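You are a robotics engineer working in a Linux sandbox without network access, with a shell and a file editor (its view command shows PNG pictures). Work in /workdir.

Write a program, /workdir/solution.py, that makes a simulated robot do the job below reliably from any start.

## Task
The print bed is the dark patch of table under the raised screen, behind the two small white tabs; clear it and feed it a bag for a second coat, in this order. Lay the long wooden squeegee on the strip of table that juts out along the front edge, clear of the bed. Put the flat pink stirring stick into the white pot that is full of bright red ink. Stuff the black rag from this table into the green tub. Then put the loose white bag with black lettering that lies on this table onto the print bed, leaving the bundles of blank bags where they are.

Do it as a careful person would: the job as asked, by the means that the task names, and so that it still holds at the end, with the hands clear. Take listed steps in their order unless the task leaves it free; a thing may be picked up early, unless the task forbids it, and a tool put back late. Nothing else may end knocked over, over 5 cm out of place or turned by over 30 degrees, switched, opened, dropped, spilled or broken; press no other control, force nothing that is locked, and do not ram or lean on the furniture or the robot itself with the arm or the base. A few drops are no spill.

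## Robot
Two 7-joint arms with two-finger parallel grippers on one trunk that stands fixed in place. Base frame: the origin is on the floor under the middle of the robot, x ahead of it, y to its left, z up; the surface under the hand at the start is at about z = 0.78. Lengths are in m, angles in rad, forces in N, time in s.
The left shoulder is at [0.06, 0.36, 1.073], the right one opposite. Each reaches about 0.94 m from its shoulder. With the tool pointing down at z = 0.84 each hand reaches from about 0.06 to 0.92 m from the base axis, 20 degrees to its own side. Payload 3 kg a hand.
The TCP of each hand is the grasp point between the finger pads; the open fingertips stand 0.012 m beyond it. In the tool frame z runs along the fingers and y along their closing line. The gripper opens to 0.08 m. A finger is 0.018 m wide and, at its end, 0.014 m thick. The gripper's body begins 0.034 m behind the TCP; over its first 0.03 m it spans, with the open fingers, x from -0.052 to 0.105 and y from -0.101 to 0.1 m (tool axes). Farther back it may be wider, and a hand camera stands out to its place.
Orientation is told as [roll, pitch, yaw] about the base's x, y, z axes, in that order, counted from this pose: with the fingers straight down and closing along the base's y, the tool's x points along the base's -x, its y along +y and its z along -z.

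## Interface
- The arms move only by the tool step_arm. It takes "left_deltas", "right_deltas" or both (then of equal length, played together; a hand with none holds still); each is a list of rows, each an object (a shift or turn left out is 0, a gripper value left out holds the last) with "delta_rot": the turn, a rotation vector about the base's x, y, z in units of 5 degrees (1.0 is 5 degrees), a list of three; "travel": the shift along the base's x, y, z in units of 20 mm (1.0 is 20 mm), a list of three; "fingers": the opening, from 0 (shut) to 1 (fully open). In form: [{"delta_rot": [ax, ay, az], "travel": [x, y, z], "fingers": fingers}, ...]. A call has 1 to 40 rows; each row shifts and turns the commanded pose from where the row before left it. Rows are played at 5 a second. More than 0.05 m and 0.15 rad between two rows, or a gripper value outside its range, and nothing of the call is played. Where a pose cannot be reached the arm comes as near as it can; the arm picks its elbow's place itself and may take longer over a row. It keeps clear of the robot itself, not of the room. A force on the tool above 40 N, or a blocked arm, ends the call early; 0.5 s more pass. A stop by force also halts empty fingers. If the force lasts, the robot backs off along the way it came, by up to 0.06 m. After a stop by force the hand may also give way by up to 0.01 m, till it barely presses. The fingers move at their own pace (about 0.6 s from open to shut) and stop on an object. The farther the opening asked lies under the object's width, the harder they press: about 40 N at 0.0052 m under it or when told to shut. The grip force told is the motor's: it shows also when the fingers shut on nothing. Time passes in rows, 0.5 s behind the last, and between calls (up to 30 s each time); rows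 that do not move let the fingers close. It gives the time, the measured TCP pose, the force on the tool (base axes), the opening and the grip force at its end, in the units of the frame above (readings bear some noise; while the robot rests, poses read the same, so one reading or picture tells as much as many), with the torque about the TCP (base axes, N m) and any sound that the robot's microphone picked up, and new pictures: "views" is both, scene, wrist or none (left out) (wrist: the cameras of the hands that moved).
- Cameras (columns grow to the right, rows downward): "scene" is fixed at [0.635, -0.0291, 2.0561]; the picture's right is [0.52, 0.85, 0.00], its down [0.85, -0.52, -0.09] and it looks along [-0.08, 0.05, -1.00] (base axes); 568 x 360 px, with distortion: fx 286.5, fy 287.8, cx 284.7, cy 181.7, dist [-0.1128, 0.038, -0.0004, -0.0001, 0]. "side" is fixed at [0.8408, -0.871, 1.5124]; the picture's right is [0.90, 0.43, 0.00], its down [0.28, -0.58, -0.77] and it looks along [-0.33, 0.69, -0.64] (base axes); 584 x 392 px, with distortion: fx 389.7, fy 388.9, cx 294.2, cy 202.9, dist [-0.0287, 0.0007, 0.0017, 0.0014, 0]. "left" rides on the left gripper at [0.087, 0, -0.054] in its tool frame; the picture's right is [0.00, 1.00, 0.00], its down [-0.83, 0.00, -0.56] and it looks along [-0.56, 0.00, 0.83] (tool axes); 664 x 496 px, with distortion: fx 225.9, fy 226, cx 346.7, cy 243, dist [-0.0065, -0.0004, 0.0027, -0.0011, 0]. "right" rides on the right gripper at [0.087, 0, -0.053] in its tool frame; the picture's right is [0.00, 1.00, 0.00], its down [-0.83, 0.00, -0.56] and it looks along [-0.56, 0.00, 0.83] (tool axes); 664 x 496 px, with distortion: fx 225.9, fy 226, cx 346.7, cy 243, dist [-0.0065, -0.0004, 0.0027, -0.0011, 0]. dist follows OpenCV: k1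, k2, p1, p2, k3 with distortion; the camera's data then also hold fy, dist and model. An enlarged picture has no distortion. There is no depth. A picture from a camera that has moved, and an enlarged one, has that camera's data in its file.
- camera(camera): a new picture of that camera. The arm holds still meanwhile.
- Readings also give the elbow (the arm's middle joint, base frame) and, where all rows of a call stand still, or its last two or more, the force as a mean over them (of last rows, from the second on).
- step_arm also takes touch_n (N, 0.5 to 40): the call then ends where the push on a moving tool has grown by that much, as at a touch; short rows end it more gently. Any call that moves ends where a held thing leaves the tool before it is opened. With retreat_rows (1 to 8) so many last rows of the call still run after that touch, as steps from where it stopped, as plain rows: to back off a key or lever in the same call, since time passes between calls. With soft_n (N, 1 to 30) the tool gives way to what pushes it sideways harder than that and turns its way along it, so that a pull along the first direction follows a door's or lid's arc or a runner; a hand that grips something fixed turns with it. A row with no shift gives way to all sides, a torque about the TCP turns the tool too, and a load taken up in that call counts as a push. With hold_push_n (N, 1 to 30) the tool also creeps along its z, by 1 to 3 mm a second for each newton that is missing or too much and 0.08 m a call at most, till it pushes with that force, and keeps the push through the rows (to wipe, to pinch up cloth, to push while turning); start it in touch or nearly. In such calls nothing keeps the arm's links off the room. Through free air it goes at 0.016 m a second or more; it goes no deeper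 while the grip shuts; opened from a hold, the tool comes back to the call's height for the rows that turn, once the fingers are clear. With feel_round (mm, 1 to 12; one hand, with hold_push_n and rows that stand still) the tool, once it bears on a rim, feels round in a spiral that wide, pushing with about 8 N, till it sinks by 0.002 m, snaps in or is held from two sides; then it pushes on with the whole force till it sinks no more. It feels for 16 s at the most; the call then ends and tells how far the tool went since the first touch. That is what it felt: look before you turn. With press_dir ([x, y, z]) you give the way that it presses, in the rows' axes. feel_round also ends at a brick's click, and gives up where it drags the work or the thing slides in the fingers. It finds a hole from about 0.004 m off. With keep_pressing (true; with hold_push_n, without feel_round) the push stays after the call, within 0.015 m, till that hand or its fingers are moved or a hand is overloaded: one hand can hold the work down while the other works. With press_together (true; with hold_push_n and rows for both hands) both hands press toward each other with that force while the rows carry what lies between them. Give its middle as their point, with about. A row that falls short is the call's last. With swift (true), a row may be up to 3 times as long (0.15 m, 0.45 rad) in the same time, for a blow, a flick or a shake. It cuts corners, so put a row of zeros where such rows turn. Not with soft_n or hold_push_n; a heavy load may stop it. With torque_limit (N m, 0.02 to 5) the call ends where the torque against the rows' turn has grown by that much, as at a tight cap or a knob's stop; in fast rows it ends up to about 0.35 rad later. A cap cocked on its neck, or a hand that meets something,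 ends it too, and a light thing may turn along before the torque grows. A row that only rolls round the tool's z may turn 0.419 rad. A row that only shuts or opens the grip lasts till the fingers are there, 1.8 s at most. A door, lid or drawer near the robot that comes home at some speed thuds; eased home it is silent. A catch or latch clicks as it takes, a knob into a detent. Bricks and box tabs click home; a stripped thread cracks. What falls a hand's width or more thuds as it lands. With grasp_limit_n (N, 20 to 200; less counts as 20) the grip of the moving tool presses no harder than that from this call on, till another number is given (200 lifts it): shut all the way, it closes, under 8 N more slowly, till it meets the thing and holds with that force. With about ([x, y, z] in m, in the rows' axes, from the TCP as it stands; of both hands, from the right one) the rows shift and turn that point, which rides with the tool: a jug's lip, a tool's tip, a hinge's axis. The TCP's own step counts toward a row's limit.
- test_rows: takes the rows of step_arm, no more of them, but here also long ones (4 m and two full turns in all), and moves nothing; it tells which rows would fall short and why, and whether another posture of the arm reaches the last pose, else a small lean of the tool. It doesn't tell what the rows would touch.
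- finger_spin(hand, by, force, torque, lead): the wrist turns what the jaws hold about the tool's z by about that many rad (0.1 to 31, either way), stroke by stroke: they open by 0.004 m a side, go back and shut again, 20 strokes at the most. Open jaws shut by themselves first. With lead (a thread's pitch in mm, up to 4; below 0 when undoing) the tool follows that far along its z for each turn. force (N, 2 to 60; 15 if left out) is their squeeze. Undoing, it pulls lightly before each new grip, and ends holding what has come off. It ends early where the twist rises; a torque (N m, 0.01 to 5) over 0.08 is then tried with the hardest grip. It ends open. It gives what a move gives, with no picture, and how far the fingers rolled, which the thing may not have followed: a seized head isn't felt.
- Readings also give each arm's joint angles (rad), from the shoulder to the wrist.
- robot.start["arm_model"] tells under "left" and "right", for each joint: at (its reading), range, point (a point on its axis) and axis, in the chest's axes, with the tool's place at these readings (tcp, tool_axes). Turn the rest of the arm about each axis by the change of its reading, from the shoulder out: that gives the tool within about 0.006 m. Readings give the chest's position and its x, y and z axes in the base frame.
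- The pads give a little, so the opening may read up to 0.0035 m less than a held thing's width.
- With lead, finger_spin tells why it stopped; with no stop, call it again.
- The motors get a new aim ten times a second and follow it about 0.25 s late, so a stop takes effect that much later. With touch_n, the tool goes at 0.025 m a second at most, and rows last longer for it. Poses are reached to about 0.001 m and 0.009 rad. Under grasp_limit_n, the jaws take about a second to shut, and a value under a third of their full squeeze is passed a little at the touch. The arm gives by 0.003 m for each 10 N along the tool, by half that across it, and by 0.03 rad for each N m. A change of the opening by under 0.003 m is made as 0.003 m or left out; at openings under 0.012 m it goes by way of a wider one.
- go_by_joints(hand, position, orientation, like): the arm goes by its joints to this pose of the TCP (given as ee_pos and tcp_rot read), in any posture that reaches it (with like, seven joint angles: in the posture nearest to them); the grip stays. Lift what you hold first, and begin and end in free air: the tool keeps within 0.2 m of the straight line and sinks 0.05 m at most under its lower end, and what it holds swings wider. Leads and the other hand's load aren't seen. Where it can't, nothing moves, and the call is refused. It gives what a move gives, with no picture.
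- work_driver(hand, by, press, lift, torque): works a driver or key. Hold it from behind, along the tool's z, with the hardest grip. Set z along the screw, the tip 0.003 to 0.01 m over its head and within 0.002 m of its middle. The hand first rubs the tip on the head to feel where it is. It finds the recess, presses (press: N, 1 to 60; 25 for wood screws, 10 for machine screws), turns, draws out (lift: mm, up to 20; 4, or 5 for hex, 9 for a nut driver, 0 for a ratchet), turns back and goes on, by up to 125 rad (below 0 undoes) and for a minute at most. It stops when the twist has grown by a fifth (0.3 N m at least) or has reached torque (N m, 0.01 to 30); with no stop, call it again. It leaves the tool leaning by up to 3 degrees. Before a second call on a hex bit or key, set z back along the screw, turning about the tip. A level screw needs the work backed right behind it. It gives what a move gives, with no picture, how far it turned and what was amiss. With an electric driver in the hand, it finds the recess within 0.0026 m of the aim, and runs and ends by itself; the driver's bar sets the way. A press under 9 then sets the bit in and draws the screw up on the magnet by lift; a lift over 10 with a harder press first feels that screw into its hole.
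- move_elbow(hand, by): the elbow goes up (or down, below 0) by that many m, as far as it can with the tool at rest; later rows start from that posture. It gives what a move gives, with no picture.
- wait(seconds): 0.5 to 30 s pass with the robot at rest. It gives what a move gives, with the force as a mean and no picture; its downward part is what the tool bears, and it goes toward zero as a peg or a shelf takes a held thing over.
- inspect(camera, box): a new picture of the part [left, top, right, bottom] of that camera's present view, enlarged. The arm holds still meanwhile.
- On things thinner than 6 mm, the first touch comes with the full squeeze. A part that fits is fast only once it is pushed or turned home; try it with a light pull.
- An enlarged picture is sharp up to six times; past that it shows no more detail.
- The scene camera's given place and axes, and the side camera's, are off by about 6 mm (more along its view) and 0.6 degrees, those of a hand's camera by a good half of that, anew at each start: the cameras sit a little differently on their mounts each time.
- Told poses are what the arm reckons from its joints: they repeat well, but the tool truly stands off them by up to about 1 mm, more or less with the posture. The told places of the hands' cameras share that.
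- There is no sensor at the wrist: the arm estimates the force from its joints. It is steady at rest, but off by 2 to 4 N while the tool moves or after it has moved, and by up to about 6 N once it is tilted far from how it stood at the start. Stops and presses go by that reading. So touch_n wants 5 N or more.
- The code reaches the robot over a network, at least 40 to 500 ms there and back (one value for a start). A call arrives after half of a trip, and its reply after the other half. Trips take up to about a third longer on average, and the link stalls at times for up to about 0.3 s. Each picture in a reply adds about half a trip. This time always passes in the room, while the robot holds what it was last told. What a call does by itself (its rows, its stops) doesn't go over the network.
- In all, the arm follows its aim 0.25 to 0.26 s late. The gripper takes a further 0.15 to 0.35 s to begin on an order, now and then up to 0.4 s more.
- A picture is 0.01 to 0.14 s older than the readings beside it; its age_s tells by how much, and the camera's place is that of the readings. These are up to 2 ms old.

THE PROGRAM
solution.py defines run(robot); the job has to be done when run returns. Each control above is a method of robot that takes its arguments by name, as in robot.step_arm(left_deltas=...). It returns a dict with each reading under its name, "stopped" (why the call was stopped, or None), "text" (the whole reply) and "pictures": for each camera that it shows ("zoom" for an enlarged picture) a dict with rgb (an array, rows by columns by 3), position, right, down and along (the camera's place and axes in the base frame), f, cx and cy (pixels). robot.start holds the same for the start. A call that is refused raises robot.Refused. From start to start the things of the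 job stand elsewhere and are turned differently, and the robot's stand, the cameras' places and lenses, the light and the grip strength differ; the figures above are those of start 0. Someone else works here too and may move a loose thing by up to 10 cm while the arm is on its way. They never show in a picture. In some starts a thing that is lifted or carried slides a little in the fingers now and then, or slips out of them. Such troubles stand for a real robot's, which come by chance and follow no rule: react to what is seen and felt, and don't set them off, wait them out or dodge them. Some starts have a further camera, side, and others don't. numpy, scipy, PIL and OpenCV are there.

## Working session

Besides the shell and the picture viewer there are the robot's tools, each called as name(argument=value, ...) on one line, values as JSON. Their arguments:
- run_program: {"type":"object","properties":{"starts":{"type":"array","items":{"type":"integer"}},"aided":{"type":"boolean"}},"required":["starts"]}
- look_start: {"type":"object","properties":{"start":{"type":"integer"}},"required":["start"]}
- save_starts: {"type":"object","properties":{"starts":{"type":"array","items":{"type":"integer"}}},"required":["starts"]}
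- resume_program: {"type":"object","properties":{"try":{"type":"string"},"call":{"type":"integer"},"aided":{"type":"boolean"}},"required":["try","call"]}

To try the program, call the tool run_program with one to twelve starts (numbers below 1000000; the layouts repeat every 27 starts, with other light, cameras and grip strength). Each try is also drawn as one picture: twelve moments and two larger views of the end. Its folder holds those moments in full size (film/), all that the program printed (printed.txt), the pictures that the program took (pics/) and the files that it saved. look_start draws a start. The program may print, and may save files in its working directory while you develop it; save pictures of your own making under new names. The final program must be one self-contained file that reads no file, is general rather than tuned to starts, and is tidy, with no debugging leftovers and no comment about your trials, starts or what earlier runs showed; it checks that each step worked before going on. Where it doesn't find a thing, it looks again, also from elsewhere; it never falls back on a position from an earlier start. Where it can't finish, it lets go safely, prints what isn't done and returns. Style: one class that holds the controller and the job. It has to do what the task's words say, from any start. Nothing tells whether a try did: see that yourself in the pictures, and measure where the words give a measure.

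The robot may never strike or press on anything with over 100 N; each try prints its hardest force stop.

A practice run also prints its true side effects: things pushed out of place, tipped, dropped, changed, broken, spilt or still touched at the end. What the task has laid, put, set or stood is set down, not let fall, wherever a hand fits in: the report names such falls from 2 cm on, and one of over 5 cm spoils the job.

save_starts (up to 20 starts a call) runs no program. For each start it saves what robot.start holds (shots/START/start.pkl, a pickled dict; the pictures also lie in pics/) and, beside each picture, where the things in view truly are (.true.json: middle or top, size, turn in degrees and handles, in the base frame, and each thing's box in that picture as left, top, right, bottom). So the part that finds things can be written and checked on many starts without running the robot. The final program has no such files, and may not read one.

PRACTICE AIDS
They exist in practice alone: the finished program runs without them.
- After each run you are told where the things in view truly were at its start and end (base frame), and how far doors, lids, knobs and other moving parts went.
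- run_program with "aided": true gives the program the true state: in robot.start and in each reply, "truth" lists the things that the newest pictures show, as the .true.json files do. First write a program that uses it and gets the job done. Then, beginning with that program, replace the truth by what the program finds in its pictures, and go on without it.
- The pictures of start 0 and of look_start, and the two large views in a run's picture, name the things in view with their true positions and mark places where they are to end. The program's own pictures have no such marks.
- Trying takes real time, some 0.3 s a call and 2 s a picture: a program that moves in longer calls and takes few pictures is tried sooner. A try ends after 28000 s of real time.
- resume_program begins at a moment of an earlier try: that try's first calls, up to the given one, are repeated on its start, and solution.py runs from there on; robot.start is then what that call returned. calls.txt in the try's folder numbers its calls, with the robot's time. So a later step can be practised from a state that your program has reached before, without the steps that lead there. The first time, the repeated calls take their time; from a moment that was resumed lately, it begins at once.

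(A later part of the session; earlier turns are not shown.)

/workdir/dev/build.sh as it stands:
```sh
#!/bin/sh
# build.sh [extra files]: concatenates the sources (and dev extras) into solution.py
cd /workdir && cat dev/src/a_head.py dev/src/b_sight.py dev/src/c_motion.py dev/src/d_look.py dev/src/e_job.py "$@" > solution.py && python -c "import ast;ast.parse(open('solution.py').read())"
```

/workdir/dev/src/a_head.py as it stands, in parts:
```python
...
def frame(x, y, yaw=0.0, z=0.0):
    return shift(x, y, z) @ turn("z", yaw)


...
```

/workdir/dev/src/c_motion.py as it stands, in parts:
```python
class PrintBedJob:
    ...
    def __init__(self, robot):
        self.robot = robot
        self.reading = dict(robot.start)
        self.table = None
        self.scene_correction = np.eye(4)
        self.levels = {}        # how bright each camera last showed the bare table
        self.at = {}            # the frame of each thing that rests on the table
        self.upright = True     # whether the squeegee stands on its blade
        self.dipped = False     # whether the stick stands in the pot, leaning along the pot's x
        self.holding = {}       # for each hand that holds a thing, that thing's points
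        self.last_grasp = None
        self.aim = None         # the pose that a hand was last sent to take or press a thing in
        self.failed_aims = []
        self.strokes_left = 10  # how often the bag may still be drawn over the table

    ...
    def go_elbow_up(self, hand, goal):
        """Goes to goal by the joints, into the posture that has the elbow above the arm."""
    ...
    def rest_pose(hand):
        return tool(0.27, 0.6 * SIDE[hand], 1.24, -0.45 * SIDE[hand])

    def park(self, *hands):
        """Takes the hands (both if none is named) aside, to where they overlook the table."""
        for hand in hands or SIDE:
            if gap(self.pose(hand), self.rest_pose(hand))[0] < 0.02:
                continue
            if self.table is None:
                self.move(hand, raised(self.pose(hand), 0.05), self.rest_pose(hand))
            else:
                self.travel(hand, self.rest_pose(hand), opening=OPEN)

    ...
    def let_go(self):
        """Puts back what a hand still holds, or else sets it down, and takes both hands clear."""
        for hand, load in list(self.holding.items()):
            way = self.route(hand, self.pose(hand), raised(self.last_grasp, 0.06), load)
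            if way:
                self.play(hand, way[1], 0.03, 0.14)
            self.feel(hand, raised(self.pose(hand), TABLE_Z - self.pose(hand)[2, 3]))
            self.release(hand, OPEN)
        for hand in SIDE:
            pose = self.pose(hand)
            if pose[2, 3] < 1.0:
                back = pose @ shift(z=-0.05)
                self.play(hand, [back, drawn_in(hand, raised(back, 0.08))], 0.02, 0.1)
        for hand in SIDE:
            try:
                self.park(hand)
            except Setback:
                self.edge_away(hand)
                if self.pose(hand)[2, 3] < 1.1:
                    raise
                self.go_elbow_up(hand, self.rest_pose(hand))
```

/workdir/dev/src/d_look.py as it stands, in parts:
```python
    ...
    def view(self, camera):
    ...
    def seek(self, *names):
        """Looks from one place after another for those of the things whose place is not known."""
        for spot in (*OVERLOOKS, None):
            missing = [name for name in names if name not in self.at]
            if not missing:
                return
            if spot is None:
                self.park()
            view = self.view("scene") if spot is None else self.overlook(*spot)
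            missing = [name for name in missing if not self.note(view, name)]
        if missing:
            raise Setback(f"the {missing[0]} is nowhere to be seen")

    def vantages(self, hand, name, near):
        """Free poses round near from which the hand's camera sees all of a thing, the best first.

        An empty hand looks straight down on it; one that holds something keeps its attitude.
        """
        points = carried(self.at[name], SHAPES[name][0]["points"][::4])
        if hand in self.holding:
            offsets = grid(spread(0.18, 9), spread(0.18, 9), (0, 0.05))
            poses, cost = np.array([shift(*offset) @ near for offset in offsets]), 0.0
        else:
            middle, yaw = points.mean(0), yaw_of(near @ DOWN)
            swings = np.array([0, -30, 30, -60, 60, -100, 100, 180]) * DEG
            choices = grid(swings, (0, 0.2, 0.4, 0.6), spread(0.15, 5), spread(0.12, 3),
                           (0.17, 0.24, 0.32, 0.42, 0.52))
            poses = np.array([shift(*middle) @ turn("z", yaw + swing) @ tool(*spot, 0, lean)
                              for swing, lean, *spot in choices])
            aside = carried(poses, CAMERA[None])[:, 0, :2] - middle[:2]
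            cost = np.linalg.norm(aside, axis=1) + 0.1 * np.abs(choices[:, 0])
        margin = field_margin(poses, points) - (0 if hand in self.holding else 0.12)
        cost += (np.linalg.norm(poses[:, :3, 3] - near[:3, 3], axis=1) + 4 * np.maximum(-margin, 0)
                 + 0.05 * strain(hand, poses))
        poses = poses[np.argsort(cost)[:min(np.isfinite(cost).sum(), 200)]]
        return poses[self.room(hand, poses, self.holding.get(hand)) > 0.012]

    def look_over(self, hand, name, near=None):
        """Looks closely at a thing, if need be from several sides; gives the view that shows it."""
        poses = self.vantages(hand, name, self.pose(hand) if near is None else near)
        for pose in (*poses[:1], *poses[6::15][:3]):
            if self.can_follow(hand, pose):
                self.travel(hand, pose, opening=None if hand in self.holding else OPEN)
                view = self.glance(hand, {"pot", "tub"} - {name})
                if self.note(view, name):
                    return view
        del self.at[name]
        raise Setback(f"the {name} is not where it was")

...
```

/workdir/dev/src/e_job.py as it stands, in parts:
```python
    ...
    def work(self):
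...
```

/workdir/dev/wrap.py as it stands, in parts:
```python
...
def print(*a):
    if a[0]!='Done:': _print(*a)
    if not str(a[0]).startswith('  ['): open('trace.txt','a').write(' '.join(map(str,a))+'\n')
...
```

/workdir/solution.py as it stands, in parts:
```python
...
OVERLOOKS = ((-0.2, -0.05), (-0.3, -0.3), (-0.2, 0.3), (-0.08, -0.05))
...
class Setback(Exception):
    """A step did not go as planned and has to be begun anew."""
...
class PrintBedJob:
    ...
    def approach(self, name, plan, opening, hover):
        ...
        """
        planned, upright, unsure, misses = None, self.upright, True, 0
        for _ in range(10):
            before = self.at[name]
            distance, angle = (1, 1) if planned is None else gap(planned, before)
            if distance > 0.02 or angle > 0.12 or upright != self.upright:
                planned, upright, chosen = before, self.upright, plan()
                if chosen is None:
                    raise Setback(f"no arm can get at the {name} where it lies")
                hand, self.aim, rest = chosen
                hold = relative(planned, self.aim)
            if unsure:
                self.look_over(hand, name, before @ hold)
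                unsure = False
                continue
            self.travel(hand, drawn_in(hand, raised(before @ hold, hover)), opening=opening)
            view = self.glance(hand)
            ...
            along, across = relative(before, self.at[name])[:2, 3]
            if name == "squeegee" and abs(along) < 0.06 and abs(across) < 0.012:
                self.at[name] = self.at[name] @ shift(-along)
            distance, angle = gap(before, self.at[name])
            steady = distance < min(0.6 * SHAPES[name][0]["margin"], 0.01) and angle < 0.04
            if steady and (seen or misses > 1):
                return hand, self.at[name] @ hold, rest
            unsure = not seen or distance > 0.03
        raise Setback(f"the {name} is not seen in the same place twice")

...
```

```bash
cd /workdir && cp solution.py dev/solution_27of27.py && cp -r dev/src dev/src_27of27 && cat dev/ed.py && cd dev && cat > /tmp/e1.py <<'E'
from ed import *
import glob
def where(text):
    fs=[f for f in sorted(glob.glob('/workdir/dev/src/*.py')) if text in open(f).read()]
    assert len(fs)==1,(text,fs); return fs[0]
def rep(a,b):
    f=where(a); s=open(f).read(); assert s.count(a)==1; open(f,'w').write(s.replace(a,b))
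rep("""        self.at = {}            # the frame""","""        self.overlooks = OVERLOOKS
        self.at = {}            # the frame""")
rep("for spot in (*OVERLOOKS, None):","for spot in (*self.overlooks, None):")
rep('''    def vantages(self, hand, name, near):''','''    def doubt(self, name, why):
        """Gives up a sighting. The next search begins elsewhere, lest it repeat a misreading."""
        del self.at[name]
        self.overlooks = (*self.overlooks[1:], self.overlooks[0])
        raise Setback(why)

    def vantages(self, hand, name, near):''')
rep('''        del self.at[name]
        raise Setback(f"the {name} is not where it was")''','''        self.doubt(name, f"the {name} is not where it was")''')
rep('''raise Setback(f"no arm can get at the {name} where it lies")''','''self.doubt(name, f"no arm can get at the {name} where it was seen")''')
rep('''raise Setback(f"the {name} is not seen in the same place twice")''','''self.doubt(name, f"the {name} is not seen in the same place twice")''')
rep('''                self.go_elbow_up(hand, self.rest_pose(hand))


''','''                self.go_elbow_up(hand, self.rest_pose(hand))

''') if any('''self.rest_pose(hand))\n\n\n''' in open(f).read() for f in glob.glob('/workdir/dev/src/*.py')) else None
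E
PYTHONPATH=. python3 /tmp/e1.py; tail -c 120 src/c_motion.py | cat -A | tail -4; head -3 src/d_look.py | cat -A; cd .. && dev/build.sh && diff dev/solution_27of27.py solution.py; awk 'length>100' solution.py; cat dev/xshift.py
```

```text
A,B,C,D,E=['/workdir/dev/src/%s.py'%x for x in ('a_head','b_sight','c_motion','d_look','e_job')]
def sub(f,a,b,n=1):
    s=open(f).read(); assert s.count(a)>=1,(f,a)
    if n: assert s.count(a)==n,(f,a,s.count(a))
    open(f,'w').write(s.replace(a,b))
if self.pose(hand)[2, 3] < 1.1:$
                    raise$
                self.go_elbow_up(hand, self.rest_pose(hand))$
$
$
    # ------------------------------------------------------------------ looking$
$
577a578
>         self.overlooks = OVERLOOKS
947c948
<         for spot in (*OVERLOOKS, None):
---
>         for spot in (*self.overlooks, None):
957a959,964
>     def doubt(self, name, why):
>         """Gives up a sighting. The next search begins elsewhere, lest it repeat a misreading."""
>         del self.at[name]
>         self.overlooks = (*self.overlooks[1:], self.overlooks[0])
>         raise Setback(why)
> 
991,992c998
<         del self.at[name]
<         raise Setback(f"the {name} is not where it was")
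---
>         self.doubt(name, f"the {name} is not where it was")
1053c1059
<                     raise Setback(f"no arm can get at the {name} where it lies")
---
>                     self.doubt(name, f"no arm can get at the {name} where it was seen")
1074c1080
<         raise Setback(f"the {name} is not seen in the same place twice")
---
>         self.doubt(name, f"the {name} is not seen in the same place twice")
class Shifted(Wrap):
    done=set()
    def jolt(s,name):
        if name in s.done or name not in s.at: return
        s.done=s.done|{name}; a=np.random.default_rng(int(1000*abs(s.at[name][0,3]))).uniform(0,2*PI)
        s.at[name]=shift(.09*np.cos(a),.09*np.sin(a))@s.at[name]
    def approach(s,name,*a): s.jolt(name); return super().approach(name,*a)
    def lower_into_pot(s,*a): s.jolt('pot'); return super().lower_into_pot(*a)
    def over_tub(s,*a): s.jolt('tub'); return super().over_tub(*a)
def run(robot):
    j=Shifted(robot); j.work()
```

```bash
cd /workdir && python3 - <<'E'
f='dev/src/c_motion.py'; s=open(f).read().rstrip('\n')+'\n\n'; open(f,'w').write(s)
E
cat > dev/xfalse.py <<'E'
class Misled(PrintBedJob):
    spot=None
    def overlook(s,x,y):
        v=super().overlook(x,y); v['first']=(x,y)==OVERLOOKS[0]; print('overlook',x,y); return v
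    def note(s,view,name,*a,**k):
        if view.get('first') and name not in s.at and name=='squeegee':
            s.at[name]=s.table@frame(.31,.71,1.8); s.upright=True; print('false squeegee'); return True
        if view.get('first') and name not in s.at and name=='stick':
            s.at[name]=s.table@frame(-.42,-.75,1.0); print('false stick'); return True
        return super().note(view,name,*a,**k)
def run(robot):
    Misled(robot).work()
E
dev/build.sh dev/xfalse.py
```

```text
(no output)
```

run_program(starts=[223,1], aided=true)

```text
start 223: the program ran to its end; ended at 373 s after 170 calls; force stops 0; side effects: none; picture: runs/040_start223/film.png
truly, at the start (base frame, m): long squeegee middle [0.846, 0.042, 0.821], turned -24.0 degrees; table front strip top [0.325, -0.545, 0.78], turned -90.0 degrees; pink ink stirrer middle [0.854, -0.097, 0.783], turned 172.0 degrees; red ink pot middle [0.243, -0.071, 0.828], turned -124.0 degrees; black rag middle [0.709, -0.282, 0.789], its own corners [[0.64, -0.334, 0.78], [0.773, -0.339, 0.78], [0.78, -0.218, 0.78], [0.628, -0.218, 0.784]], 72% lying open; green tub middle [0.314, -0.234, 0.835], turned 173.0 degrees; freshly printed carrier bag middle [0.713, 0.463, 0.812], its own corners [[0.742, 0.805, 0.819], [0.391, 0.38, 0.78], [0.681, 0.13, 0.78], [1.033, 0.545, 0.782]], 100% lying open; print bed top [0.742, -0.093, 0.78], turned -90.0 degrees; lid middle [0.727, -0.516, 1.008], turned 4.0 degrees
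truly, at the end (base frame, m): long squeegee middle [0.272, -0.544, 0.79], turned 90.0 degrees; table front strip top [0.325, -0.545, 0.78], turned -90.0 degrees; pink ink stirrer middle [0.231, -0.083, 0.854], turned -136.0 degrees; red ink pot middle [0.243, -0.071, 0.828], turned -124.0 degrees; black rag middle [0.319, -0.233, 0.802], its own corners [[0.295, -0.277, 0.787], [0.34, -0.285, 0.797], [0.319, -0.278, 0.784], [0.301, -0.193, 0.788]], 28% lying open; green tub middle [0.314, -0.234, 0.835], turned 173.0 degrees; freshly printed carrier bag middle [0.74, -0.1, 0.78], its own corners [[0.543, 0.183, 0.78], [0.536, -0.375, 0.78], [0.936, -0.382, 0.78], [0.943, 0.178, 0.78]], 100% lying open; print bed top [0.742, -0.093, 0.78], turned -90.0 degrees
truly, parts that move: printing screen turns from 0 (shut) to 100 (open) degrees: 100 at the start, 100 to 100 on the way, 100 at the end; left wing screw turns from 0 (shut) to 180 (open) degrees: -0 at the start, -0 to -0 on the way, -0 at the end; middle wing screw turns from 0 (shut) to 180 (open) degrees: -0 at the start, -0 to -0 on the way, -0 at the end; right wing screw turns from 0 (shut) to 180 (open) degrees: -0 at the start, -0 to -0 on the way, -0 at the end
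overlook -0.2 -0.05
false squeegee
false stick
Done: finding the things
laying the squeegee on the front strip: no arm can get at the squeegee where it was seen
overlook -0.3 -0.3
overlook -0.2 0.3
Done: laying the squeegee on the front strip
putting the stick into the red ink: the stick is not where it was
overlook -0.2 0.3
Done: putting the stick into the red ink
Done: stuffing the rag into the green tub
Done: putting the bag onto the print bed
Done: checking that all has stayed in place

start 1: the program ran to its end; ended at 442 s after 218 calls; force stops 0; side effects: none; picture: runs/040_start1/film.png
truly, at the start (base frame, m): long squeegee middle [0.561, -0.09, 0.822], turned -62.0 degrees; table front strip top [0.325, -0.595, 0.78], turned -90.0 degrees; pink ink stirrer middle [0.862, 0.014, 0.783], turned 150.0 degrees; red ink pot middle [0.299, -0.168, 0.828], turned 76.0 degrees; black rag middle [0.709, -0.332, 0.789], its own corners [[0.641, -0.384, 0.78], [0.773, -0.389, 0.78], [0.78, -0.267, 0.78], [0.628, -0.268, 0.784]], 72% lying open; green tub middle [0.447, -0.47, 0.835], turned 173.0 degrees; freshly printed carrier bag middle [0.713, 0.413, 0.812], its own corners [[0.742, 0.755, 0.819], [0.391, 0.33, 0.78], [0.681, 0.08, 0.78], [1.033, 0.495, 0.782]], 100% lying open; print bed top [0.742, -0.143, 0.78], turned -90.0 degrees; lid middle [0.727, -0.566, 1.008], turned 4.0 degrees
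truly, at the end (base frame, m): long squeegee middle [0.263, -0.629, 0.79], turned -92.0 degrees; table front strip top [0.325, -0.595, 0.78], turned -90.0 degrees; pink ink stirrer middle [0.286, -0.177, 0.854], turned -150.0 degrees; red ink pot middle [0.301, -0.167, 0.828], turned 77.0 degrees; black rag middle [0.451, -0.459, 0.812], its own corners [[0.42, -0.429, 0.797], [0.397, -0.494, 0.786], [0.471, -0.506, 0.784], [0.498, -0.492, 0.784]], 24% lying open; green tub middle [0.447, -0.47, 0.835], turned 173.0 degrees; freshly printed carrier bag middle [0.742, -0.138, 0.78], its own corners [[0.541, 0.142, 0.78], [0.544, -0.418, 0.78], [0.943, -0.417, 0.78], [0.941, 0.143, 0.78]], 100% lying open; print bed top [0.742, -0.143, 0.78], turned -90.0 degrees
truly, parts that move: printing screen turns from 0 (shut) to 100 (open) degrees: 100 at the start, 100 to 100 on the way, 100 at the end; left wing screw turns from 0 (shut) to 180 (open) degrees: -0 at the start, -0 to -0 on the way, -0 at the end; middle wing screw turns from 0 (shut) to 180 (open) degrees: -0 at the start, -0 to -0 on the way, -0 at the end; right wing screw turns from 0 (shut) to 180 (open) degrees: -0 at the start, -0 to -0 on the way, -0 at the end
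overlook -0.2 -0.05
false squeegee
false stick
Done: finding the things
laying the squeegee on the front strip: no arm can get at the squeegee where it was seen
overlook -0.3 -0.3
laying the squeegee on the front strip: what the right hand held has slipped out of it
overlook -0.3 -0.3
laying the squeegee on the front strip: what the right hand held has slipped out of it
overlook -0.3 -0.3
Done: laying the squeegee on the front strip
putting the stick into the red ink: the stick is not where it was
overlook -0.2 0.3
putting the stick into the red ink: what the left hand held has slipped out of it
overlook -0.2 0.3
putting the stick into the red ink: what the left hand held has slipped out of it
overlook -0.2 0.3
Done: putting the stick into the red ink
Done: stuffing the rag into the green tub
Done: putting the bag onto the print bed
Done: checking that all has stayed in place
```

```bash
cd /workdir && dev/build.sh && diff dev/solution_27of27.py solution.py; grep -c "Misled\|Wrap" solution.py; awk 'length>100' solution.py; tail -4 solution.py; md5sum solution.py
```

```text
577a578
>         self.overlooks = OVERLOOKS
947c948
<         for spot in (*OVERLOOKS, None):
---
>         for spot in (*self.overlooks, None):
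957a959,964
>     def doubt(self, name, why):
>         """Gives up a sighting. The next search begins elsewhere, lest it repeat a misreading."""
>         del self.at[name]
>         self.overlooks = (*self.overlooks[1:], self.overlooks[0])
>         raise Setback(why)
> 
991,992c998
<         del self.at[name]
<         raise Setback(f"the {name} is not where it was")
---
>         self.doubt(name, f"the {name} is not where it was")
1053c1059
<                     raise Setback(f"no arm can get at the {name} where it lies")
---
>                     self.doubt(name, f"no arm can get at the {name} where it was seen")
1074c1080
<         raise Setback(f"the {name} is not seen in the same place twice")
---
>         self.doubt(name, f"the {name} is not seen in the same place twice")
0


def run(robot):
    PrintBedJob(robot).work()
4023a80054d8fee3d75300d4c75fe579  solution.py
```

run_program(starts=[300,301,302,303,304,305,306,307,308,322,323,324], aided=false)

```text
start 300: the program ran to its end; ended at 258 s after 116 calls; force stops 0; side effects: none; picture: runs/041_start300/film.png
truly, at the start (base frame, m): long squeegee middle [0.548, -0.029, 0.821], turned 92.0 degrees; table front strip top [0.325, -0.545, 0.78], turned -90.0 degrees; pink ink stirrer middle [0.789, -0.145, 0.783], turned 32.0 degrees; red ink pot middle [0.311, -0.124, 0.828], turned -179.0 degrees; black rag middle [0.709, -0.282, 0.789], its own corners [[0.641, -0.334, 0.78], [0.773, -0.339, 0.78], [0.78, -0.217, 0.78], [0.628, -0.218, 0.784]], 72% lying open; green tub middle [0.386, -0.498, 0.835], turned -36.0 degrees; freshly printed carrier bag middle [0.713, 0.463, 0.812], its own corners [[0.742, 0.805, 0.819], [0.391, 0.38, 0.78], [0.681, 0.13, 0.78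], [1.033, 0.545, 0.782]], 100% lying open; print bed top [0.742, -0.093, 0.78], turned -90.0 degrees; lid middle [0.727, -0.516, 1.008], turned 4.0 degrees; large thinner bottle middle [0.727, -0.516, 0.896], turned 4.0 degrees; green ink pot middle [0.625, -0.55, 0.828], turned -50.0 degrees
truly, at the end (base frame, m): long squeegee middle [0.338, -0.797, 0.79], turned 90.0 degrees; table front strip top [0.325, -0.545, 0.78], turned -90.0 degrees; pink ink stirrer middle [0.296, -0.135, 0.854], turned 35.0 degrees; red ink pot middle [0.311, -0.124, 0.828], turned -179.0 degrees; black rag middle [0.383, -0.501, 0.812], its own corners [[0.342, -0.471, 0.801], [0.343, -0.528, 0.784], [0.405, -0.482, 0.784], [0.415, -0.464, 0.784]], 26% lying open; green tub middle [0.386, -0.498, 0.835], turned -36.0 degrees; freshly printed carrier bag middle [0.762, -0.094, 0.78], its own corners [[0.565, 0.189, 0.78], [0.558, -0.371, 0.78], [0.958, -0.377, 0.78], [0.965, 0.183, 0.78]], 100% lying open; print bed top [0.742, -0.093, 0.78], turned -90.0 degrees
truly, parts that move: printing screen turns from 0 (shut) to 100 (open) degrees: 100 at the start, 100 to 100 on the way, 100 at the end
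Done: finding the things
Done: laying the squeegee on the front strip
Done: putting the stick into the red ink
Done: stuffing the rag into the green tub
Done: putting the bag onto the print bed
Done: checking that all has stayed in place

start 301: the program ran to its end; ended at 232 s after 117 calls; force stops 0; side effects: none; picture: runs/041_start301/film.png
truly, at the start (base frame, m): long squeegee middle [0.605, 0.013, 0.821], turned 14.0 degrees; table front strip top [0.375, -0.595, 0.78], turned -90.0 degrees; pink ink stirrer middle [0.883, 0.027, 0.783], turned 28.0 degrees; red ink pot middle [0.288, 0.072, 0.828], turned -9.0 degrees; black rag middle [0.759, -0.332, 0.789], its own corners [[0.691, -0.384, 0.78], [0.823, -0.389, 0.78], [0.83, -0.267, 0.78], [0.678, -0.268, 0.784]], 72% lying open; green tub middle [0.481, -0.44, 0.835], turned -106.0 degrees; freshly printed carrier bag middle [0.763, 0.413, 0.812], its own corners [[0.792, 0.755, 0.819], [0.441, 0.33, 0.78], [0.731, 0.08, 0.78], [1.083, 0.495, 0.782]], 100% lying open; print bed top [0.792, -0.143, 0.78], turned -90.0 degrees; lid middle [0.777, -0.566, 1.008], turned 4.0 degrees; large thinner bottle middle [0.777, -0.566, 0.896], turned 4.0 degrees; green ink pot middle [0.675, -0.6, 0.828], turned -50.0 degrees
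truly, at the end (base frame, m): long squeegee middle [0.407, -0.156, 0.79], turned 90.0 degrees; table front strip top [0.375, -0.595, 0.78], turned -90.0 degrees; pink ink stirrer middle [0.275, 0.06, 0.854], turned 44.0 degrees; red ink pot middle [0.288, 0.072, 0.828], turned -9.0 degrees; black rag middle [0.484, -0.442, 0.815], its own corners [[0.424, -0.444, 0.798], [0.473, -0.474, 0.784], [0.53, -0.412, 0.784], [0.494, -0.402, 0.784]], 24% lying open; green tub middle [0.481, -0.44, 0.835], turned -106.0 degrees; freshly printed carrier bag middle [0.797, -0.14, 0.78], its own corners [[0.594, 0.137, 0.78], [0.601, -0.423, 0.78], [1.0, -0.418, 0.78], [0.994, 0.142, 0.78]], 100% lying open; print bed top [0.792, -0.143, 0.78], turned -90.0 degrees
truly, parts that move: left wing screw turns from 0 (shut) to 180 (open) degrees: -0 at the start, -0 to -0 on the way, -0 at the end; printing screen turns from 0 (shut) to 100 (open) degrees: 100 at the start, 100 to 100 on the way, 100 at the end; middle wing screw turns from 0 (shut) to 180 (open) degrees: -0 at the start, -0 to -0 on the way, -0 at the end; right wing screw turns from 0 (shut) to 180 (open) degrees: -0 at the start, -0 to -0 on the way, -0 at the end
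Done: finding the things
Done: laying the squeegee on the front strip
Done: putting the stick into the red ink
Done: stuffing the rag into the green tub
Done: putting the bag onto the print bed
Done: checking that all has stayed in place

start 302: the program ran to its end; ended at 250 s after 125 calls; force stops 0; side effects: none; picture: runs/041_start302/film.png
truly, at the start (base frame, m): long squeegee middle [0.609, -0.08, 0.821], turned 10.0 degrees; table front strip top [0.375, -0.595, 0.78], turned -90.0 degrees; pink ink stirrer middle [0.883, -0.09, 0.783], turned -149.0 degrees; red ink pot middle [0.469, 0.07, 0.828], turned -56.0 degrees; black rag middle [0.759, -0.332, 0.789], its own corners [[0.691, -0.384, 0.78], [0.823, -0.389, 0.78], [0.83, -0.267, 0.78], [0.678, -0.268, 0.784]], 72% lying open; green tub middle [0.399, -0.518, 0.835], turned 80.0 degrees; freshly printed carrier bag middle [0.763, 0.413, 0.812], its own corners [[0.792, 0.755, 0.819], [0.441, 0.33, 0.78], [0.731, 0.08, 0.78], [1.083, 0.495, 0.782]], 100% lying open; print bed top [0.792, -0.143, 0.78], turned -90.0 degrees
truly, at the end (base frame, m): long squeegee middle [0.372, -0.191, 0.79], turned 90.0 degrees; table front strip top [0.375, -0.595, 0.78], turned -90.0 degrees; pink ink stirrer middle [0.452, 0.063, 0.854], turned -149.0 degrees; red ink pot middle [0.469, 0.07, 0.828], turned -56.0 degrees; black rag middle [0.403, -0.536, 0.803], its own corners [[0.368, -0.551, 0.786], [0.366, -0.55, 0.786], [0.448, -0.499, 0.784], [0.43, -0.486, 0.793]], 24% lying open; green tub middle [0.399, -0.518, 0.835], turned 81.0 degrees; freshly printed carrier bag middle [0.811, -0.143, 0.78], its own corners [[0.616, 0.14, 0.78], [0.607, -0.42, 0.78], [1.007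, -0.426, 0.78], [1.016, 0.133, 0.78]], 100% lying open; print bed top [0.792, -0.143, 0.78], turned -90.0 degrees
truly, parts that move: printing screen turns from 0 (shut) to 100 (open) degrees: 100 at the start, 100 to 100 on the way, 100 at the end
Done: finding the things
Done: laying the squeegee on the front strip
Done: putting the stick into the red ink
Done: stuffing the rag into the green tub
Done: putting the bag onto the print bed
Done: checking that all has stayed in place

start 303: the program ran to its end; ended at 293 s after 126 calls; force stops 0; side effects: none; picture: runs/041_start303/film.png
truly, at the start (base frame, m): long squeegee middle [0.654, -0.152, 0.822], turned -34.0 degrees; table front strip top [0.325, -0.645, 0.78], turned -90.0 degrees; pink ink stirrer middle [0.897, -0.256, 0.783], turned -177.0 degrees; red ink pot middle [0.373, -0.065, 0.828], turned -48.0 degrees; black rag middle [0.709, -0.382, 0.789], its own corners [[0.64, -0.434, 0.78], [0.773, -0.439, 0.78], [0.78, -0.318, 0.78], [0.628, -0.318, 0.784]], 72% lying open; green tub middle [0.34, -0.297, 0.835], turned 66.0 degrees; freshly printed carrier bag middle [0.713, 0.363, 0.812], its own corners [[0.742, 0.705, 0.819], [0.391, 0.28, 0.78], [0.681, 0.03, 0.78], [1.033, 0.445, 0.782]], 100% lying open; print bed top [0.742, -0.193, 0.78], turned -90.0 degrees; lid middle [0.727, -0.616, 1.008], turned 4.0 degrees
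truly, at the end (base frame, m): long squeegee middle [0.318, -0.596, 0.79], turned 94.0 degrees; table front strip top [0.325, -0.645, 0.78], turned -90.0 degrees; pink ink stirrer middle [0.359, -0.075, 0.854], turned -151.0 degrees; red ink pot middle [0.374, -0.065, 0.828], turned -48.0 degrees; black rag middle [0.339, -0.317, 0.811], its own corners [[0.292, -0.269, 0.786], [0.36, -0.35, 0.794], [0.329, -0.314, 0.794], [0.337, -0.293, 0.784]], 20% lying open; green tub middle [0.34, -0.297, 0.835], turned 66.0 degrees; freshly printed carrier bag middle [0.742, -0.19, 0.78], its own corners [[0.539, 0.088, 0.78], [0.546, -0.472, 0.78], [0.945, -0.468, 0.78], [0.939, 0.092, 0.78]], 100% lying open; print bed top [0.742, -0.193, 0.78], turned -90.0 degrees
truly, parts that move: printing screen turns from 0 (shut) to 100 (open) degrees: 100 at the start, 100 to 100 on the way, 100 at the end; right wing screw turns from 0 (shut) to 180 (open) degrees: -0 at the start, -0 to -0 on the way, -0 at the end
Done: finding the things
Done: laying the squeegee on the front strip
Done: putting the stick into the red ink
Done: stuffing the rag into the green tub
Done: putting the bag onto the print bed
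Done: checking that all has stayed in place

start 304: the program ran to its end; ended at 456 s after 204 calls; force stops 1, the hardest at 40 N; side effects: none; picture: runs/041_start304/film.png
truly, at the start (base frame, m): long squeegee middle [0.846, 0.042, 0.821], turned -24.0 degrees; table front strip top [0.325, -0.545, 0.78], turned -90.0 degrees; pink ink stirrer middle [0.854, -0.097, 0.783], turned 172.0 degrees; red ink pot middle [0.243, -0.071, 0.828], turned -124.0 degrees; black rag middle [0.709, -0.282, 0.789], its own corners [[0.64, -0.334, 0.78], [0.773, -0.339, 0.78], [0.78, -0.218, 0.78], [0.628, -0.218, 0.784]], 72% lying open; green tub middle [0.314, -0.234, 0.835], turned 173.0 degrees; freshly printed carrier bag middle [0.713, 0.463, 0.812], its own corners [[0.742, 0.805, 0.819], [0.391, 0.38, 0.78], [0.681, 0.13, 0.78], [1.033, 0.545, 0.782]], 100% lying open; print bed top [0.742, -0.093, 0.78], turned -90.0 degrees; lid middle [0.727, -0.516, 1.008], turned 4.0 degrees; large thinner bottle middle [0.727, -0.516, 0.896], turned 4.0 degrees; green ink pot middle [0.625, -0.55, 0.828], turned -50.0 degrees; red tool tin middle [0.85, -0.503, 0.865], turned -85.0 degrees
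truly, at the end (base frame, m): long squeegee middle [0.335, -0.746, 0.79], turned -89.0 degrees; table front strip top [0.325, -0.545, 0.78], turned -90.0 degrees; pink ink stirrer middle [0.23, -0.083, 0.854], turned -136.0 degrees; red ink pot middle [0.243, -0.071, 0.828], turned -124.0 degrees; black rag middle [0.317, -0.242, 0.814], its own corners [[0.278, -0.274, 0.794], [0.362, -0.265, 0.835], [0.308, -0.252, 0.785], [0.319, -0.188, 0.788]], 29% lying open; green tub middle [0.314, -0.234, 0.835], turned 173.0 degrees; freshly printed carrier bag middle [0.766, -0.091, 0.78], its own corners [[0.568, 0.19, 0.78], [0.564, -0.369, 0.78], [0.964, -0.372, 0.78], [0.968, 0.188, 0.78]], 100% lying open; print bed top [0.742, -0.093, 0.78], turned -90.0 degrees
truly, parts that move: printing screen turns from 0 (shut) to 100 (open) degrees: 100 at the start, 100 to 100 on the way, 100 at the end
Done: finding the things
Done: laying the squeegee on the front strip
Done: putting the stick into the red ink
Done: stuffing the rag into the green tub
Done: putting the bag onto the print bed
Done: checking that all has stayed in place

start 305: the program ran to its end; ended at 264 s after 112 calls; force stops 0; side effects: none; picture: runs/041_start305/film.png
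truly, at the start (base frame, m): long squeegee middle [0.677, -0.073, 0.821], turned -94.0 degrees; table front strip top [0.375, -0.595, 0.78], turned -90.0 degrees; pink ink stirrer middle [0.769, -0.089, 0.783], turned 101.0 degrees; red ink pot middle [0.354, -0.073, 0.828], turned -33.0 degrees; black rag middle [0.759, -0.332, 0.789], its own corners [[0.691, -0.384, 0.78], [0.823, -0.389, 0.78], [0.83, -0.267, 0.78], [0.678, -0.268, 0.784]], 72% lying open; green tub middle [0.322, -0.618, 0.835], turned -150.0 degrees; freshly printed carrier bag middle [0.763, 0.413, 0.812], its own corners [[0.792, 0.755, 0.819], [0.441, 0.33, 0.78], [0.731, 0.08, 0.78], [1.083, 0.495, 0.782]], 100% lying open; print bed top [0.792, -0.143, 0.78], turned -90.0 degrees; lid middle [0.777, -0.566, 1.008], turned 4.0 degrees; large thinner bottle middle [0.777, -0.566, 0.896], turned 4.0 degrees; green ink pot middle [0.675, -0.6, 0.828], turned -50.0 degrees
truly, at the end (base frame, m): long squeegee middle [0.365, -0.315, 0.79], turned -90.0 degrees; table front strip top [0.375, -0.595, 0.78], turned -90.0 degrees; pink ink stirrer middle [0.34, -0.062, 0.854], turned 138.0 degrees; red ink pot middle [0.354, -0.073, 0.828], turned -33.0 degrees; black rag middle [0.316, -0.619, 0.811], its own corners [[0.276, -0.58, 0.83], [0.267, -0.628, 0.787], [0.348, -0.62, 0.784], [0.339, -0.578, 0.788]], 29% lying open; green tub middle [0.322, -0.618, 0.835], turned -150.0 degrees; freshly printed carrier bag middle [0.795, -0.142, 0.78], its own corners [[0.588, 0.133, 0.78], [0.603, -0.427, 0.78], [1.002, -0.417, 0.78], [0.988, 0.143, 0.78]], 100% lying open; print bed top [0.792, -0.143, 0.78], turned -90.0 degrees
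truly, parts that move: left wing screw turns from 0 (shut) to 180 (open) degrees: -0 at the start, -0 to -0 on the way, -0 at the end; middle wing screw turns from 0 (shut) to 180 (open) degrees: -0 at the start, -0 to -0 on the way, -0 at the end; right wing screw turns from 0 (shut) to 180 (open) degrees: -0 at the start, -0 to -0 on the way, -0 at the end; printing screen turns from 0 (shut) to 100 (open) degrees: 100 at the start, 100 to 100 on the way, 100 at the end
Done: finding the things
Done: laying the squeegee on the front strip
Done: putting the stick into the red ink
Done: stuffing the rag into the green tub
Done: putting the bag onto the print bed
Done: checking that all has stayed in place

start 306: the program ran to its end; ended at 271 s after 117 calls; force stops 0; side effects: none; picture: runs/041_start306/film.png
truly, at the start (base frame, m): long squeegee middle [0.602, -0.151, 0.821], turned -166.0 degrees; table front strip top [0.325, -0.545, 0.78], turned -90.0 degrees; pink ink stirrer middle [0.871, -0.109, 0.783], turned 40.0 degrees; red ink pot middle [0.411, 0.003, 0.828], turned 15.0 degrees; black rag middle [0.709, -0.282, 0.789], its own corners [[0.64, -0.334, 0.78], [0.773, -0.339, 0.78], [0.78, -0.218, 0.78], [0.628, -0.218, 0.784]], 72% lying open; green tub middle [0.298, -0.28, 0.835], turned 40.0 degrees; freshly printed carrier bag middle [0.713, 0.463, 0.812], its own corners [[0.742, 0.805, 0.819], [0.391, 0.38, 0.78], [0.681, 0.13, 0.78], [1.033, 0.545, 0.782]], 100% lying open; print bed top [0.742, -0.093, 0.78], turned -90.0 degrees; lid middle [0.727, -0.516, 1.008], turned 4.0 degrees; large thinner bottle middle [0.727, -0.516, 0.896], turned 4.0 degrees; green ink pot middle [0.625, -0.55, 0.828],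 turned -50.0 degrees
truly, at the end (base frame, m): long squeegee middle [0.295, -0.589, 0.79], turned -89.0 degrees; table front strip top [0.325, -0.545, 0.78], turned -90.0 degrees; pink ink stirrer middle [0.395, -0.006, 0.854], turned 30.0 degrees; red ink pot middle [0.411, 0.003, 0.828], turned 15.0 degrees; black rag middle [0.297, -0.271, 0.805], its own corners [[0.246, -0.252, 0.824], [0.296, -0.318, 0.803], [0.333, -0.296, 0.788], [0.272, -0.264, 0.784]], 26% lying open; green tub middle [0.298, -0.28, 0.835], turned 40.0 degrees; freshly printed carrier bag middle [0.748, -0.098, 0.78], its own corners [[0.542, 0.178, 0.78], [0.554, -0.382, 0.78], [0.954, -0.373, 0.78], [0.942, 0.186, 0.78]], 100% lying open; print bed top [0.742, -0.093, 0.78], turned -90.0 degrees
truly, parts that move: printing screen turns from 0 (shut) to 100 (open) degrees: 100 at the start, 100 to 100 on the way, 100 at the end; right wing screw turns from 0 (shut) to 180 (open) degrees: -0 at the start, -0 to -0 on the way, -0 at the end
Done: finding the things
Done: laying the squeegee on the front strip
Done: putting the stick into the red ink
Done: stuffing the rag into the green tub
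Done: putting the bag onto the print bed
Done: checking that all has stayed in place

start 307: the program ran to its end; ended at 283 s after 107 calls; force stops 0; side effects: none; picture: runs/041_start307/film.png
truly, at the start (base frame, m): long squeegee middle [0.681, 0.305, 0.821], turned 54.0 degrees; table front strip top [0.757, -0.155, 0.78], turned -45.0 degrees; pink ink stirrer middle [0.829, 0.626, 0.783], turned -155.0 degrees; red ink pot middle [0.322, 0.343, 0.828], turned -158.0 degrees; black rag middle [0.843, 0.302, 0.789], its own corners [[0.83, 0.217, 0.78], [0.928, 0.307, 0.78], [0.847, 0.398, 0.78], [0.74, 0.29, 0.784]], 72% lying open; green tub middle [0.463, 0.117, 0.835], turned 81.0 degrees; freshly printed carrier bag middle [0.317, 0.832, 0.812], its own corners [[0.096, 1.094, 0.819], [0.149, 0.545, 0.78], [0.531, 0.574, 0.78], [0.486, 1.116, 0.782]], 100% lying open; print bed top [0.732, 0.459, 0.78], turned -45.0 degrees
truly, at the end (base frame, m): long squeegee middle [0.682, -0.064, 0.79], turned 135.0 degrees; table front strip top [0.757, -0.155, 0.78], turned -45.0 degrees; pink ink stirrer middle [0.304, 0.343, 0.854], turned 180.0 degrees; red ink pot middle [0.322, 0.343, 0.828], turned -158.0 degrees; black rag middle [0.465, 0.118, 0.807], its own corners [[0.426, 0.11, 0.784], [0.487, 0.098, 0.792], [0.504, 0.146, 0.787], [0.461, 0.159, 0.784]], 26% lying open; green tub middle [0.463, 0.117, 0.835], turned 81.0 degrees; freshly printed carrier bag middle [0.751, 0.461, 0.781], its own corners [[0.414, 0.528, 0.78], [0.799, 0.121, 0.78], [1.086, 0.394, 0.78], [0.706, 0.802, 0.78]], 100% lying open; print bed top [0.732, 0.459, 0.78], turned -45.0 degrees
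truly, parts that move: printing screen turns from 0 (shut) to 100 (open) degrees: 100 at the start, 100 to 100 on the way, 100 at the end
Done: finding the things
Done: laying the squeegee on the front strip
Done: putting the stick into the red ink
Done: stuffing the rag into the green tub
Done: putting the bag onto the print bed
Done: checking that all has stayed in place

start 308: the program ran to its end; ended at 287 s after 133 calls; force stops 0; side effects: none; picture: runs/041_start308/film.png
truly, at the start (base frame, m): long squeegee middle [0.614, -0.038, 0.79], turned -59.0 degrees; table front strip top [0.325, -0.545, 0.78], turned -90.0 degrees; pink ink stirrer middle [0.886, 0.039, 0.783], turned 138.0 degrees; red ink pot middle [0.432, -0.029, 0.828], turned 90.0 degrees; black rag middle [0.709, -0.282, 0.789], its own corners [[0.64, -0.334, 0.78], [0.773, -0.339, 0.78], [0.78, -0.218, 0.78], [0.628, -0.218, 0.784]], 72% lying open; green tub middle [0.423, -0.492, 0.835], turned 15.0 degrees; freshly printed carrier bag middle [0.713, 0.463, 0.812], its own corners [[0.742, 0.805, 0.819], [0.391, 0.38, 0.78], [0.681, 0.13, 0.78], [1.033, 0.545, 0.782]], 100% lying open; print bed top [0.742, -0.093, 0.78], turned -90.0 degrees; lid middle [0.727, -0.516, 1.008], turned 4.0 degrees; large thinner bottle middle [0.727, -0.516, 0.896], turned 4.0 degrees; green ink pot middle [0.625, -0.55, 0.828], turned -50.0 degrees; red tool tin middle [0.85, -0.503, 0.865], turned -85.0 degrees
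truly, at the end (base frame, m): long squeegee middle [0.29, -0.23, 0.79], turned -91.0 degrees; table front strip top [0.325, -0.545, 0.78], turned -90.0 degrees; pink ink stirrer middle [0.418, -0.021, 0.854], turned 151.0 degrees; red ink pot middle [0.433, -0.03, 0.828], turned 90.0 degrees; black rag middle [0.427, -0.481, 0.812], its own corners [[0.384, -0.507, 0.8], [0.408, -0.53, 0.784], [0.477, -0.495, 0.784], [0.448, -0.493, 0.784]], 27% lying open; green tub middle [0.423, -0.492, 0.835], turned 15.0 degrees; freshly printed carrier bag middle [0.751, -0.095, 0.78], its own corners [[0.552, 0.185, 0.78], [0.55, -0.374, 0.78], [0.95, -0.376, 0.78], [0.952, 0.184, 0.78]], 100% lying open; print bed top [0.742, -0.093, 0.78], turned -90.0 degrees
truly, parts that move: printing screen turns from 0 (shut) to 100 (open) degrees: 100 at the start, 100 to 100 on the way, 100 at the end; right wing screw turns from 0 (shut) to 180 (open) degrees: -0 at the start, -0 to -0 on the way, -0 at the end
Done: finding the things
Done: laying the squeegee on the front strip
Done: putting the stick into the red ink
Done: stuffing the rag into the green tub
Done: putting the bag onto the print bed
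Done: checking that all has stayed in place

start 322: the program ran to its end; ended at 289 s after 135 calls; force stops 0; side effects: none; picture: runs/041_start322/film.png
truly, at the start (base frame, m): long squeegee middle [0.581, 0.129, 0.821], turned -23.0 degrees; table front strip top [0.325, -0.345, 0.78], turned -90.0 degrees; pink ink stirrer middle [0.916, 0.244, 0.783], turned 12.0 degrees; red ink pot middle [0.285, 0.146, 0.828], turned 7.0 degrees; black rag middle [0.709, -0.082, 0.789], its own corners [[0.641, -0.134, 0.78], [0.773, -0.139, 0.78], [0.78, -0.018, 0.78], [0.628, -0.018, 0.784]], 72% lying open; green tub middle [0.394, -0.098, 0.835], turned -88.0 degrees; freshly printed carrier bag middle [0.713, 0.663, 0.812], its own corners [[0.742, 1.005, 0.819], [0.391, 0.58, 0.78], [0.681, 0.33, 0.78], [1.033, 0.745, 0.782]], 100% lying open; print bed top [0.742, 0.107, 0.78], turned -90.0 degrees; lid middle [0.727, -0.316, 1.008], turned 4.0 degrees; large thinner bottle middle [0.727, -0.316, 0.896], turned 4.0 degrees; green ink pot middle [0.625, -0.35, 0.828], turned -50.0 degrees; red tool tin middle [0.85, -0.303, 0.865], turned -85.0 degrees
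truly, at the end (base frame, m): long squeegee middle [0.29, -0.391, 0.79], turned -91.0 degrees; table front strip top [0.325, -0.345, 0.78], turned -90.0 degrees; pink ink stirrer middle [0.269, 0.155, 0.854], turned -29.0 degrees; red ink pot middle [0.285, 0.146, 0.828], turned 7.0 degrees; black rag middle [0.396, -0.101, 0.82], its own corners [[0.384, -0.151, 0.789], [0.408, -0.116, 0.795], [0.392, -0.043, 0.784], [0.397, -0.07, 0.784]], 23% lying open; green tub middle [0.394, -0.098, 0.835], turned -88.0 degrees; freshly printed carrier bag middle [0.752, 0.097, 0.78], its own corners [[0.55, 0.376, 0.78], [0.555, -0.184, 0.78], [0.953, -0.181, 0.78], [0.95, 0.379, 0.78]], 100% lying open; print bed top [0.742, 0.107, 0.78], turned -90.0 degrees
truly, parts that move: printing screen turns from 0 (shut) to 100 (open) degrees: 100 at the start, 100 to 100 on the way, 100 at the end
Done: finding the things
Done: laying the squeegee on the front strip
Done: putting the stick into the red ink
Done: stuffing the rag into the green tub
Done: putting the bag onto the print bed
Done: checking that all has stayed in place

start 323: the program ran to its end; ended at 322 s after 151 calls; force stops 0; side effects: none; picture: runs/041_start323/film.png
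truly, at the start (base frame, m): long squeegee middle [0.637, -0.094, 0.822], turned -88.0 degrees; table front strip top [0.425, -0.595, 0.78], turned -90.0 degrees; pink ink stirrer middle [0.887, -0.157, 0.783], turned -36.0 degrees; red ink pot middle [0.518, -0.069, 0.828], turned 32.0 degrees; black rag middle [0.809, -0.332, 0.789], its own corners [[0.741, -0.384, 0.78], [0.873, -0.389, 0.78], [0.88, -0.267, 0.78], [0.728, -0.268, 0.784]], 72% lying open; green tub middle [0.479, -0.533, 0.835], turned -45.0 degrees; freshly printed carrier bag middle [0.813, 0.413, 0.812], its own corners [[0.842, 0.755, 0.819], [0.491, 0.33, 0.78], [0.781, 0.08, 0.78], [1.133, 0.495, 0.782]], 100% lying open; print bed top [0.842, -0.143, 0.78], turned -90.0 degrees
truly, at the end (base frame, m): long squeegee middle [0.38, -0.274, 0.79], turned -90.0 degrees; table front strip top [0.425, -0.595, 0.78], turned -90.0 degrees; pink ink stirrer middle [0.5, -0.074, 0.854], turned 16.0 degrees; red ink pot middle [0.518, -0.069, 0.828], turned 32.0 degrees; black rag middle [0.479, -0.535, 0.813], its own corners [[0.423, -0.542, 0.784], [0.462, -0.558, 0.785], [0.534, -0.543, 0.784], [0.532, -0.517, 0.784]], 20% lying open; green tub middle [0.479, -0.533, 0.835], turned -45.0 degrees; freshly printed carrier bag middle [0.843, -0.142, 0.78], its own corners [[0.645, 0.14, 0.78], [0.641, -0.42, 0.78], [1.041, -0.423, 0.78], [1.045, 0.137, 0.78]], 100% lying open; print bed top [0.842, -0.143, 0.78], turned -90.0 degrees
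truly, parts that move: printing screen turns from 0 (shut) to 100 (open) degrees: 100 at the start, 100 to 100 on the way, 100 at the end; left wing screw turns from 0 (shut) to 180 (open) degrees: -0 at the start, -0 to -0 on the way, -0 at the end; middle wing screw turns from 0 (shut) to 180 (open) degrees: -0 at the start, -0 to -0 on the way, -0 at the end; right wing screw turns from 0 (shut) to 180 (open) degrees: -0 at the start, -0 to -0 on the way, -0 at the end
Done: finding the things
Done: laying the squeegee on the front strip
putting the stick into the red ink: what the right hand held has slipped out of it
putting the stick into the red ink: what the right hand held has slipped out of it
Done: putting the stick into the red ink
Done: stuffing the rag into the green tub
Done: putting the bag onto the print bed
Done: checking that all has stayed in place

start 324: the program ran to its end; ended at 248 s after 118 calls; force stops 0; side effects: none; picture: runs/041_start324/film.png
truly, at the start (base frame, m): long squeegee middle [0.552, -0.03, 0.822], turned -64.0 degrees; table front strip top [0.325, -0.545, 0.78], turned -90.0 degrees; pink ink stirrer middle [0.858, -0.181, 0.783], turned 2.0 degrees; red ink pot middle [0.319, -0.066, 0.828], turned -12.0 degrees; black rag middle [0.709, -0.282, 0.789], its own corners [[0.641, -0.334, 0.78], [0.773, -0.339, 0.78], [0.78, -0.217, 0.78], [0.628, -0.218, 0.784]], 72% lying open; green tub middle [0.449, -0.369, 0.835], turned -146.0 degrees; freshly printed carrier bag middle [0.713, 0.463, 0.812], its own corners [[0.742, 0.805, 0.819], [0.391, 0.38, 0.78], [0.681, 0.13, 0.78], [1.033, 0.545, 0.782]], 100% lying open; print bed top [0.742, -0.093, 0.78], turned -90.0 degrees; lid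 middle [0.727, -0.516, 1.008], turned 4.0 degrees
truly, at the end (base frame, m): long squeegee middle [0.278, -0.58, 0.79], turned -92.0 degrees; table front strip top [0.325, -0.545, 0.78], turned -90.0 degrees; pink ink stirrer middle [0.303, -0.075, 0.854], turned 31.0 degrees; red ink pot middle [0.319, -0.066, 0.828], turned -12.0 degrees; black rag middle [0.456, -0.382, 0.82], its own corners [[0.424, -0.414, 0.784], [0.452, -0.426, 0.818], [0.497, -0.375, 0.784], [0.489, -0.342, 0.787]], 18% lying open; green tub middle [0.449, -0.369, 0.835], turned -146.0 degrees; freshly printed carrier bag middle [0.751, -0.116, 0.78], its own corners [[0.551, 0.164, 0.78], [0.553, -0.395, 0.78], [0.951, -0.396, 0.78], [0.951, 0.164, 0.78]], 100% lying open; print bed top [0.742, -0.093, 0.78], turned -90.0 degrees
truly, parts that move: right wing screw turns from 0 (shut) to 180 (open) degrees: -0 at the start, -0 to -0 on the way, -0 at the end; printing screen turns from 0 (shut) to 100 (open) degrees: 100 at the start, 100 to 100 on the way, 100 at the end
Done: finding the things
Done: laying the squeegee on the front strip
Done: putting the stick into the red ink
Done: stuffing the rag into the green tub
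Done: putting the bag onto the print bed
Done: checking that all has stayed in place
```

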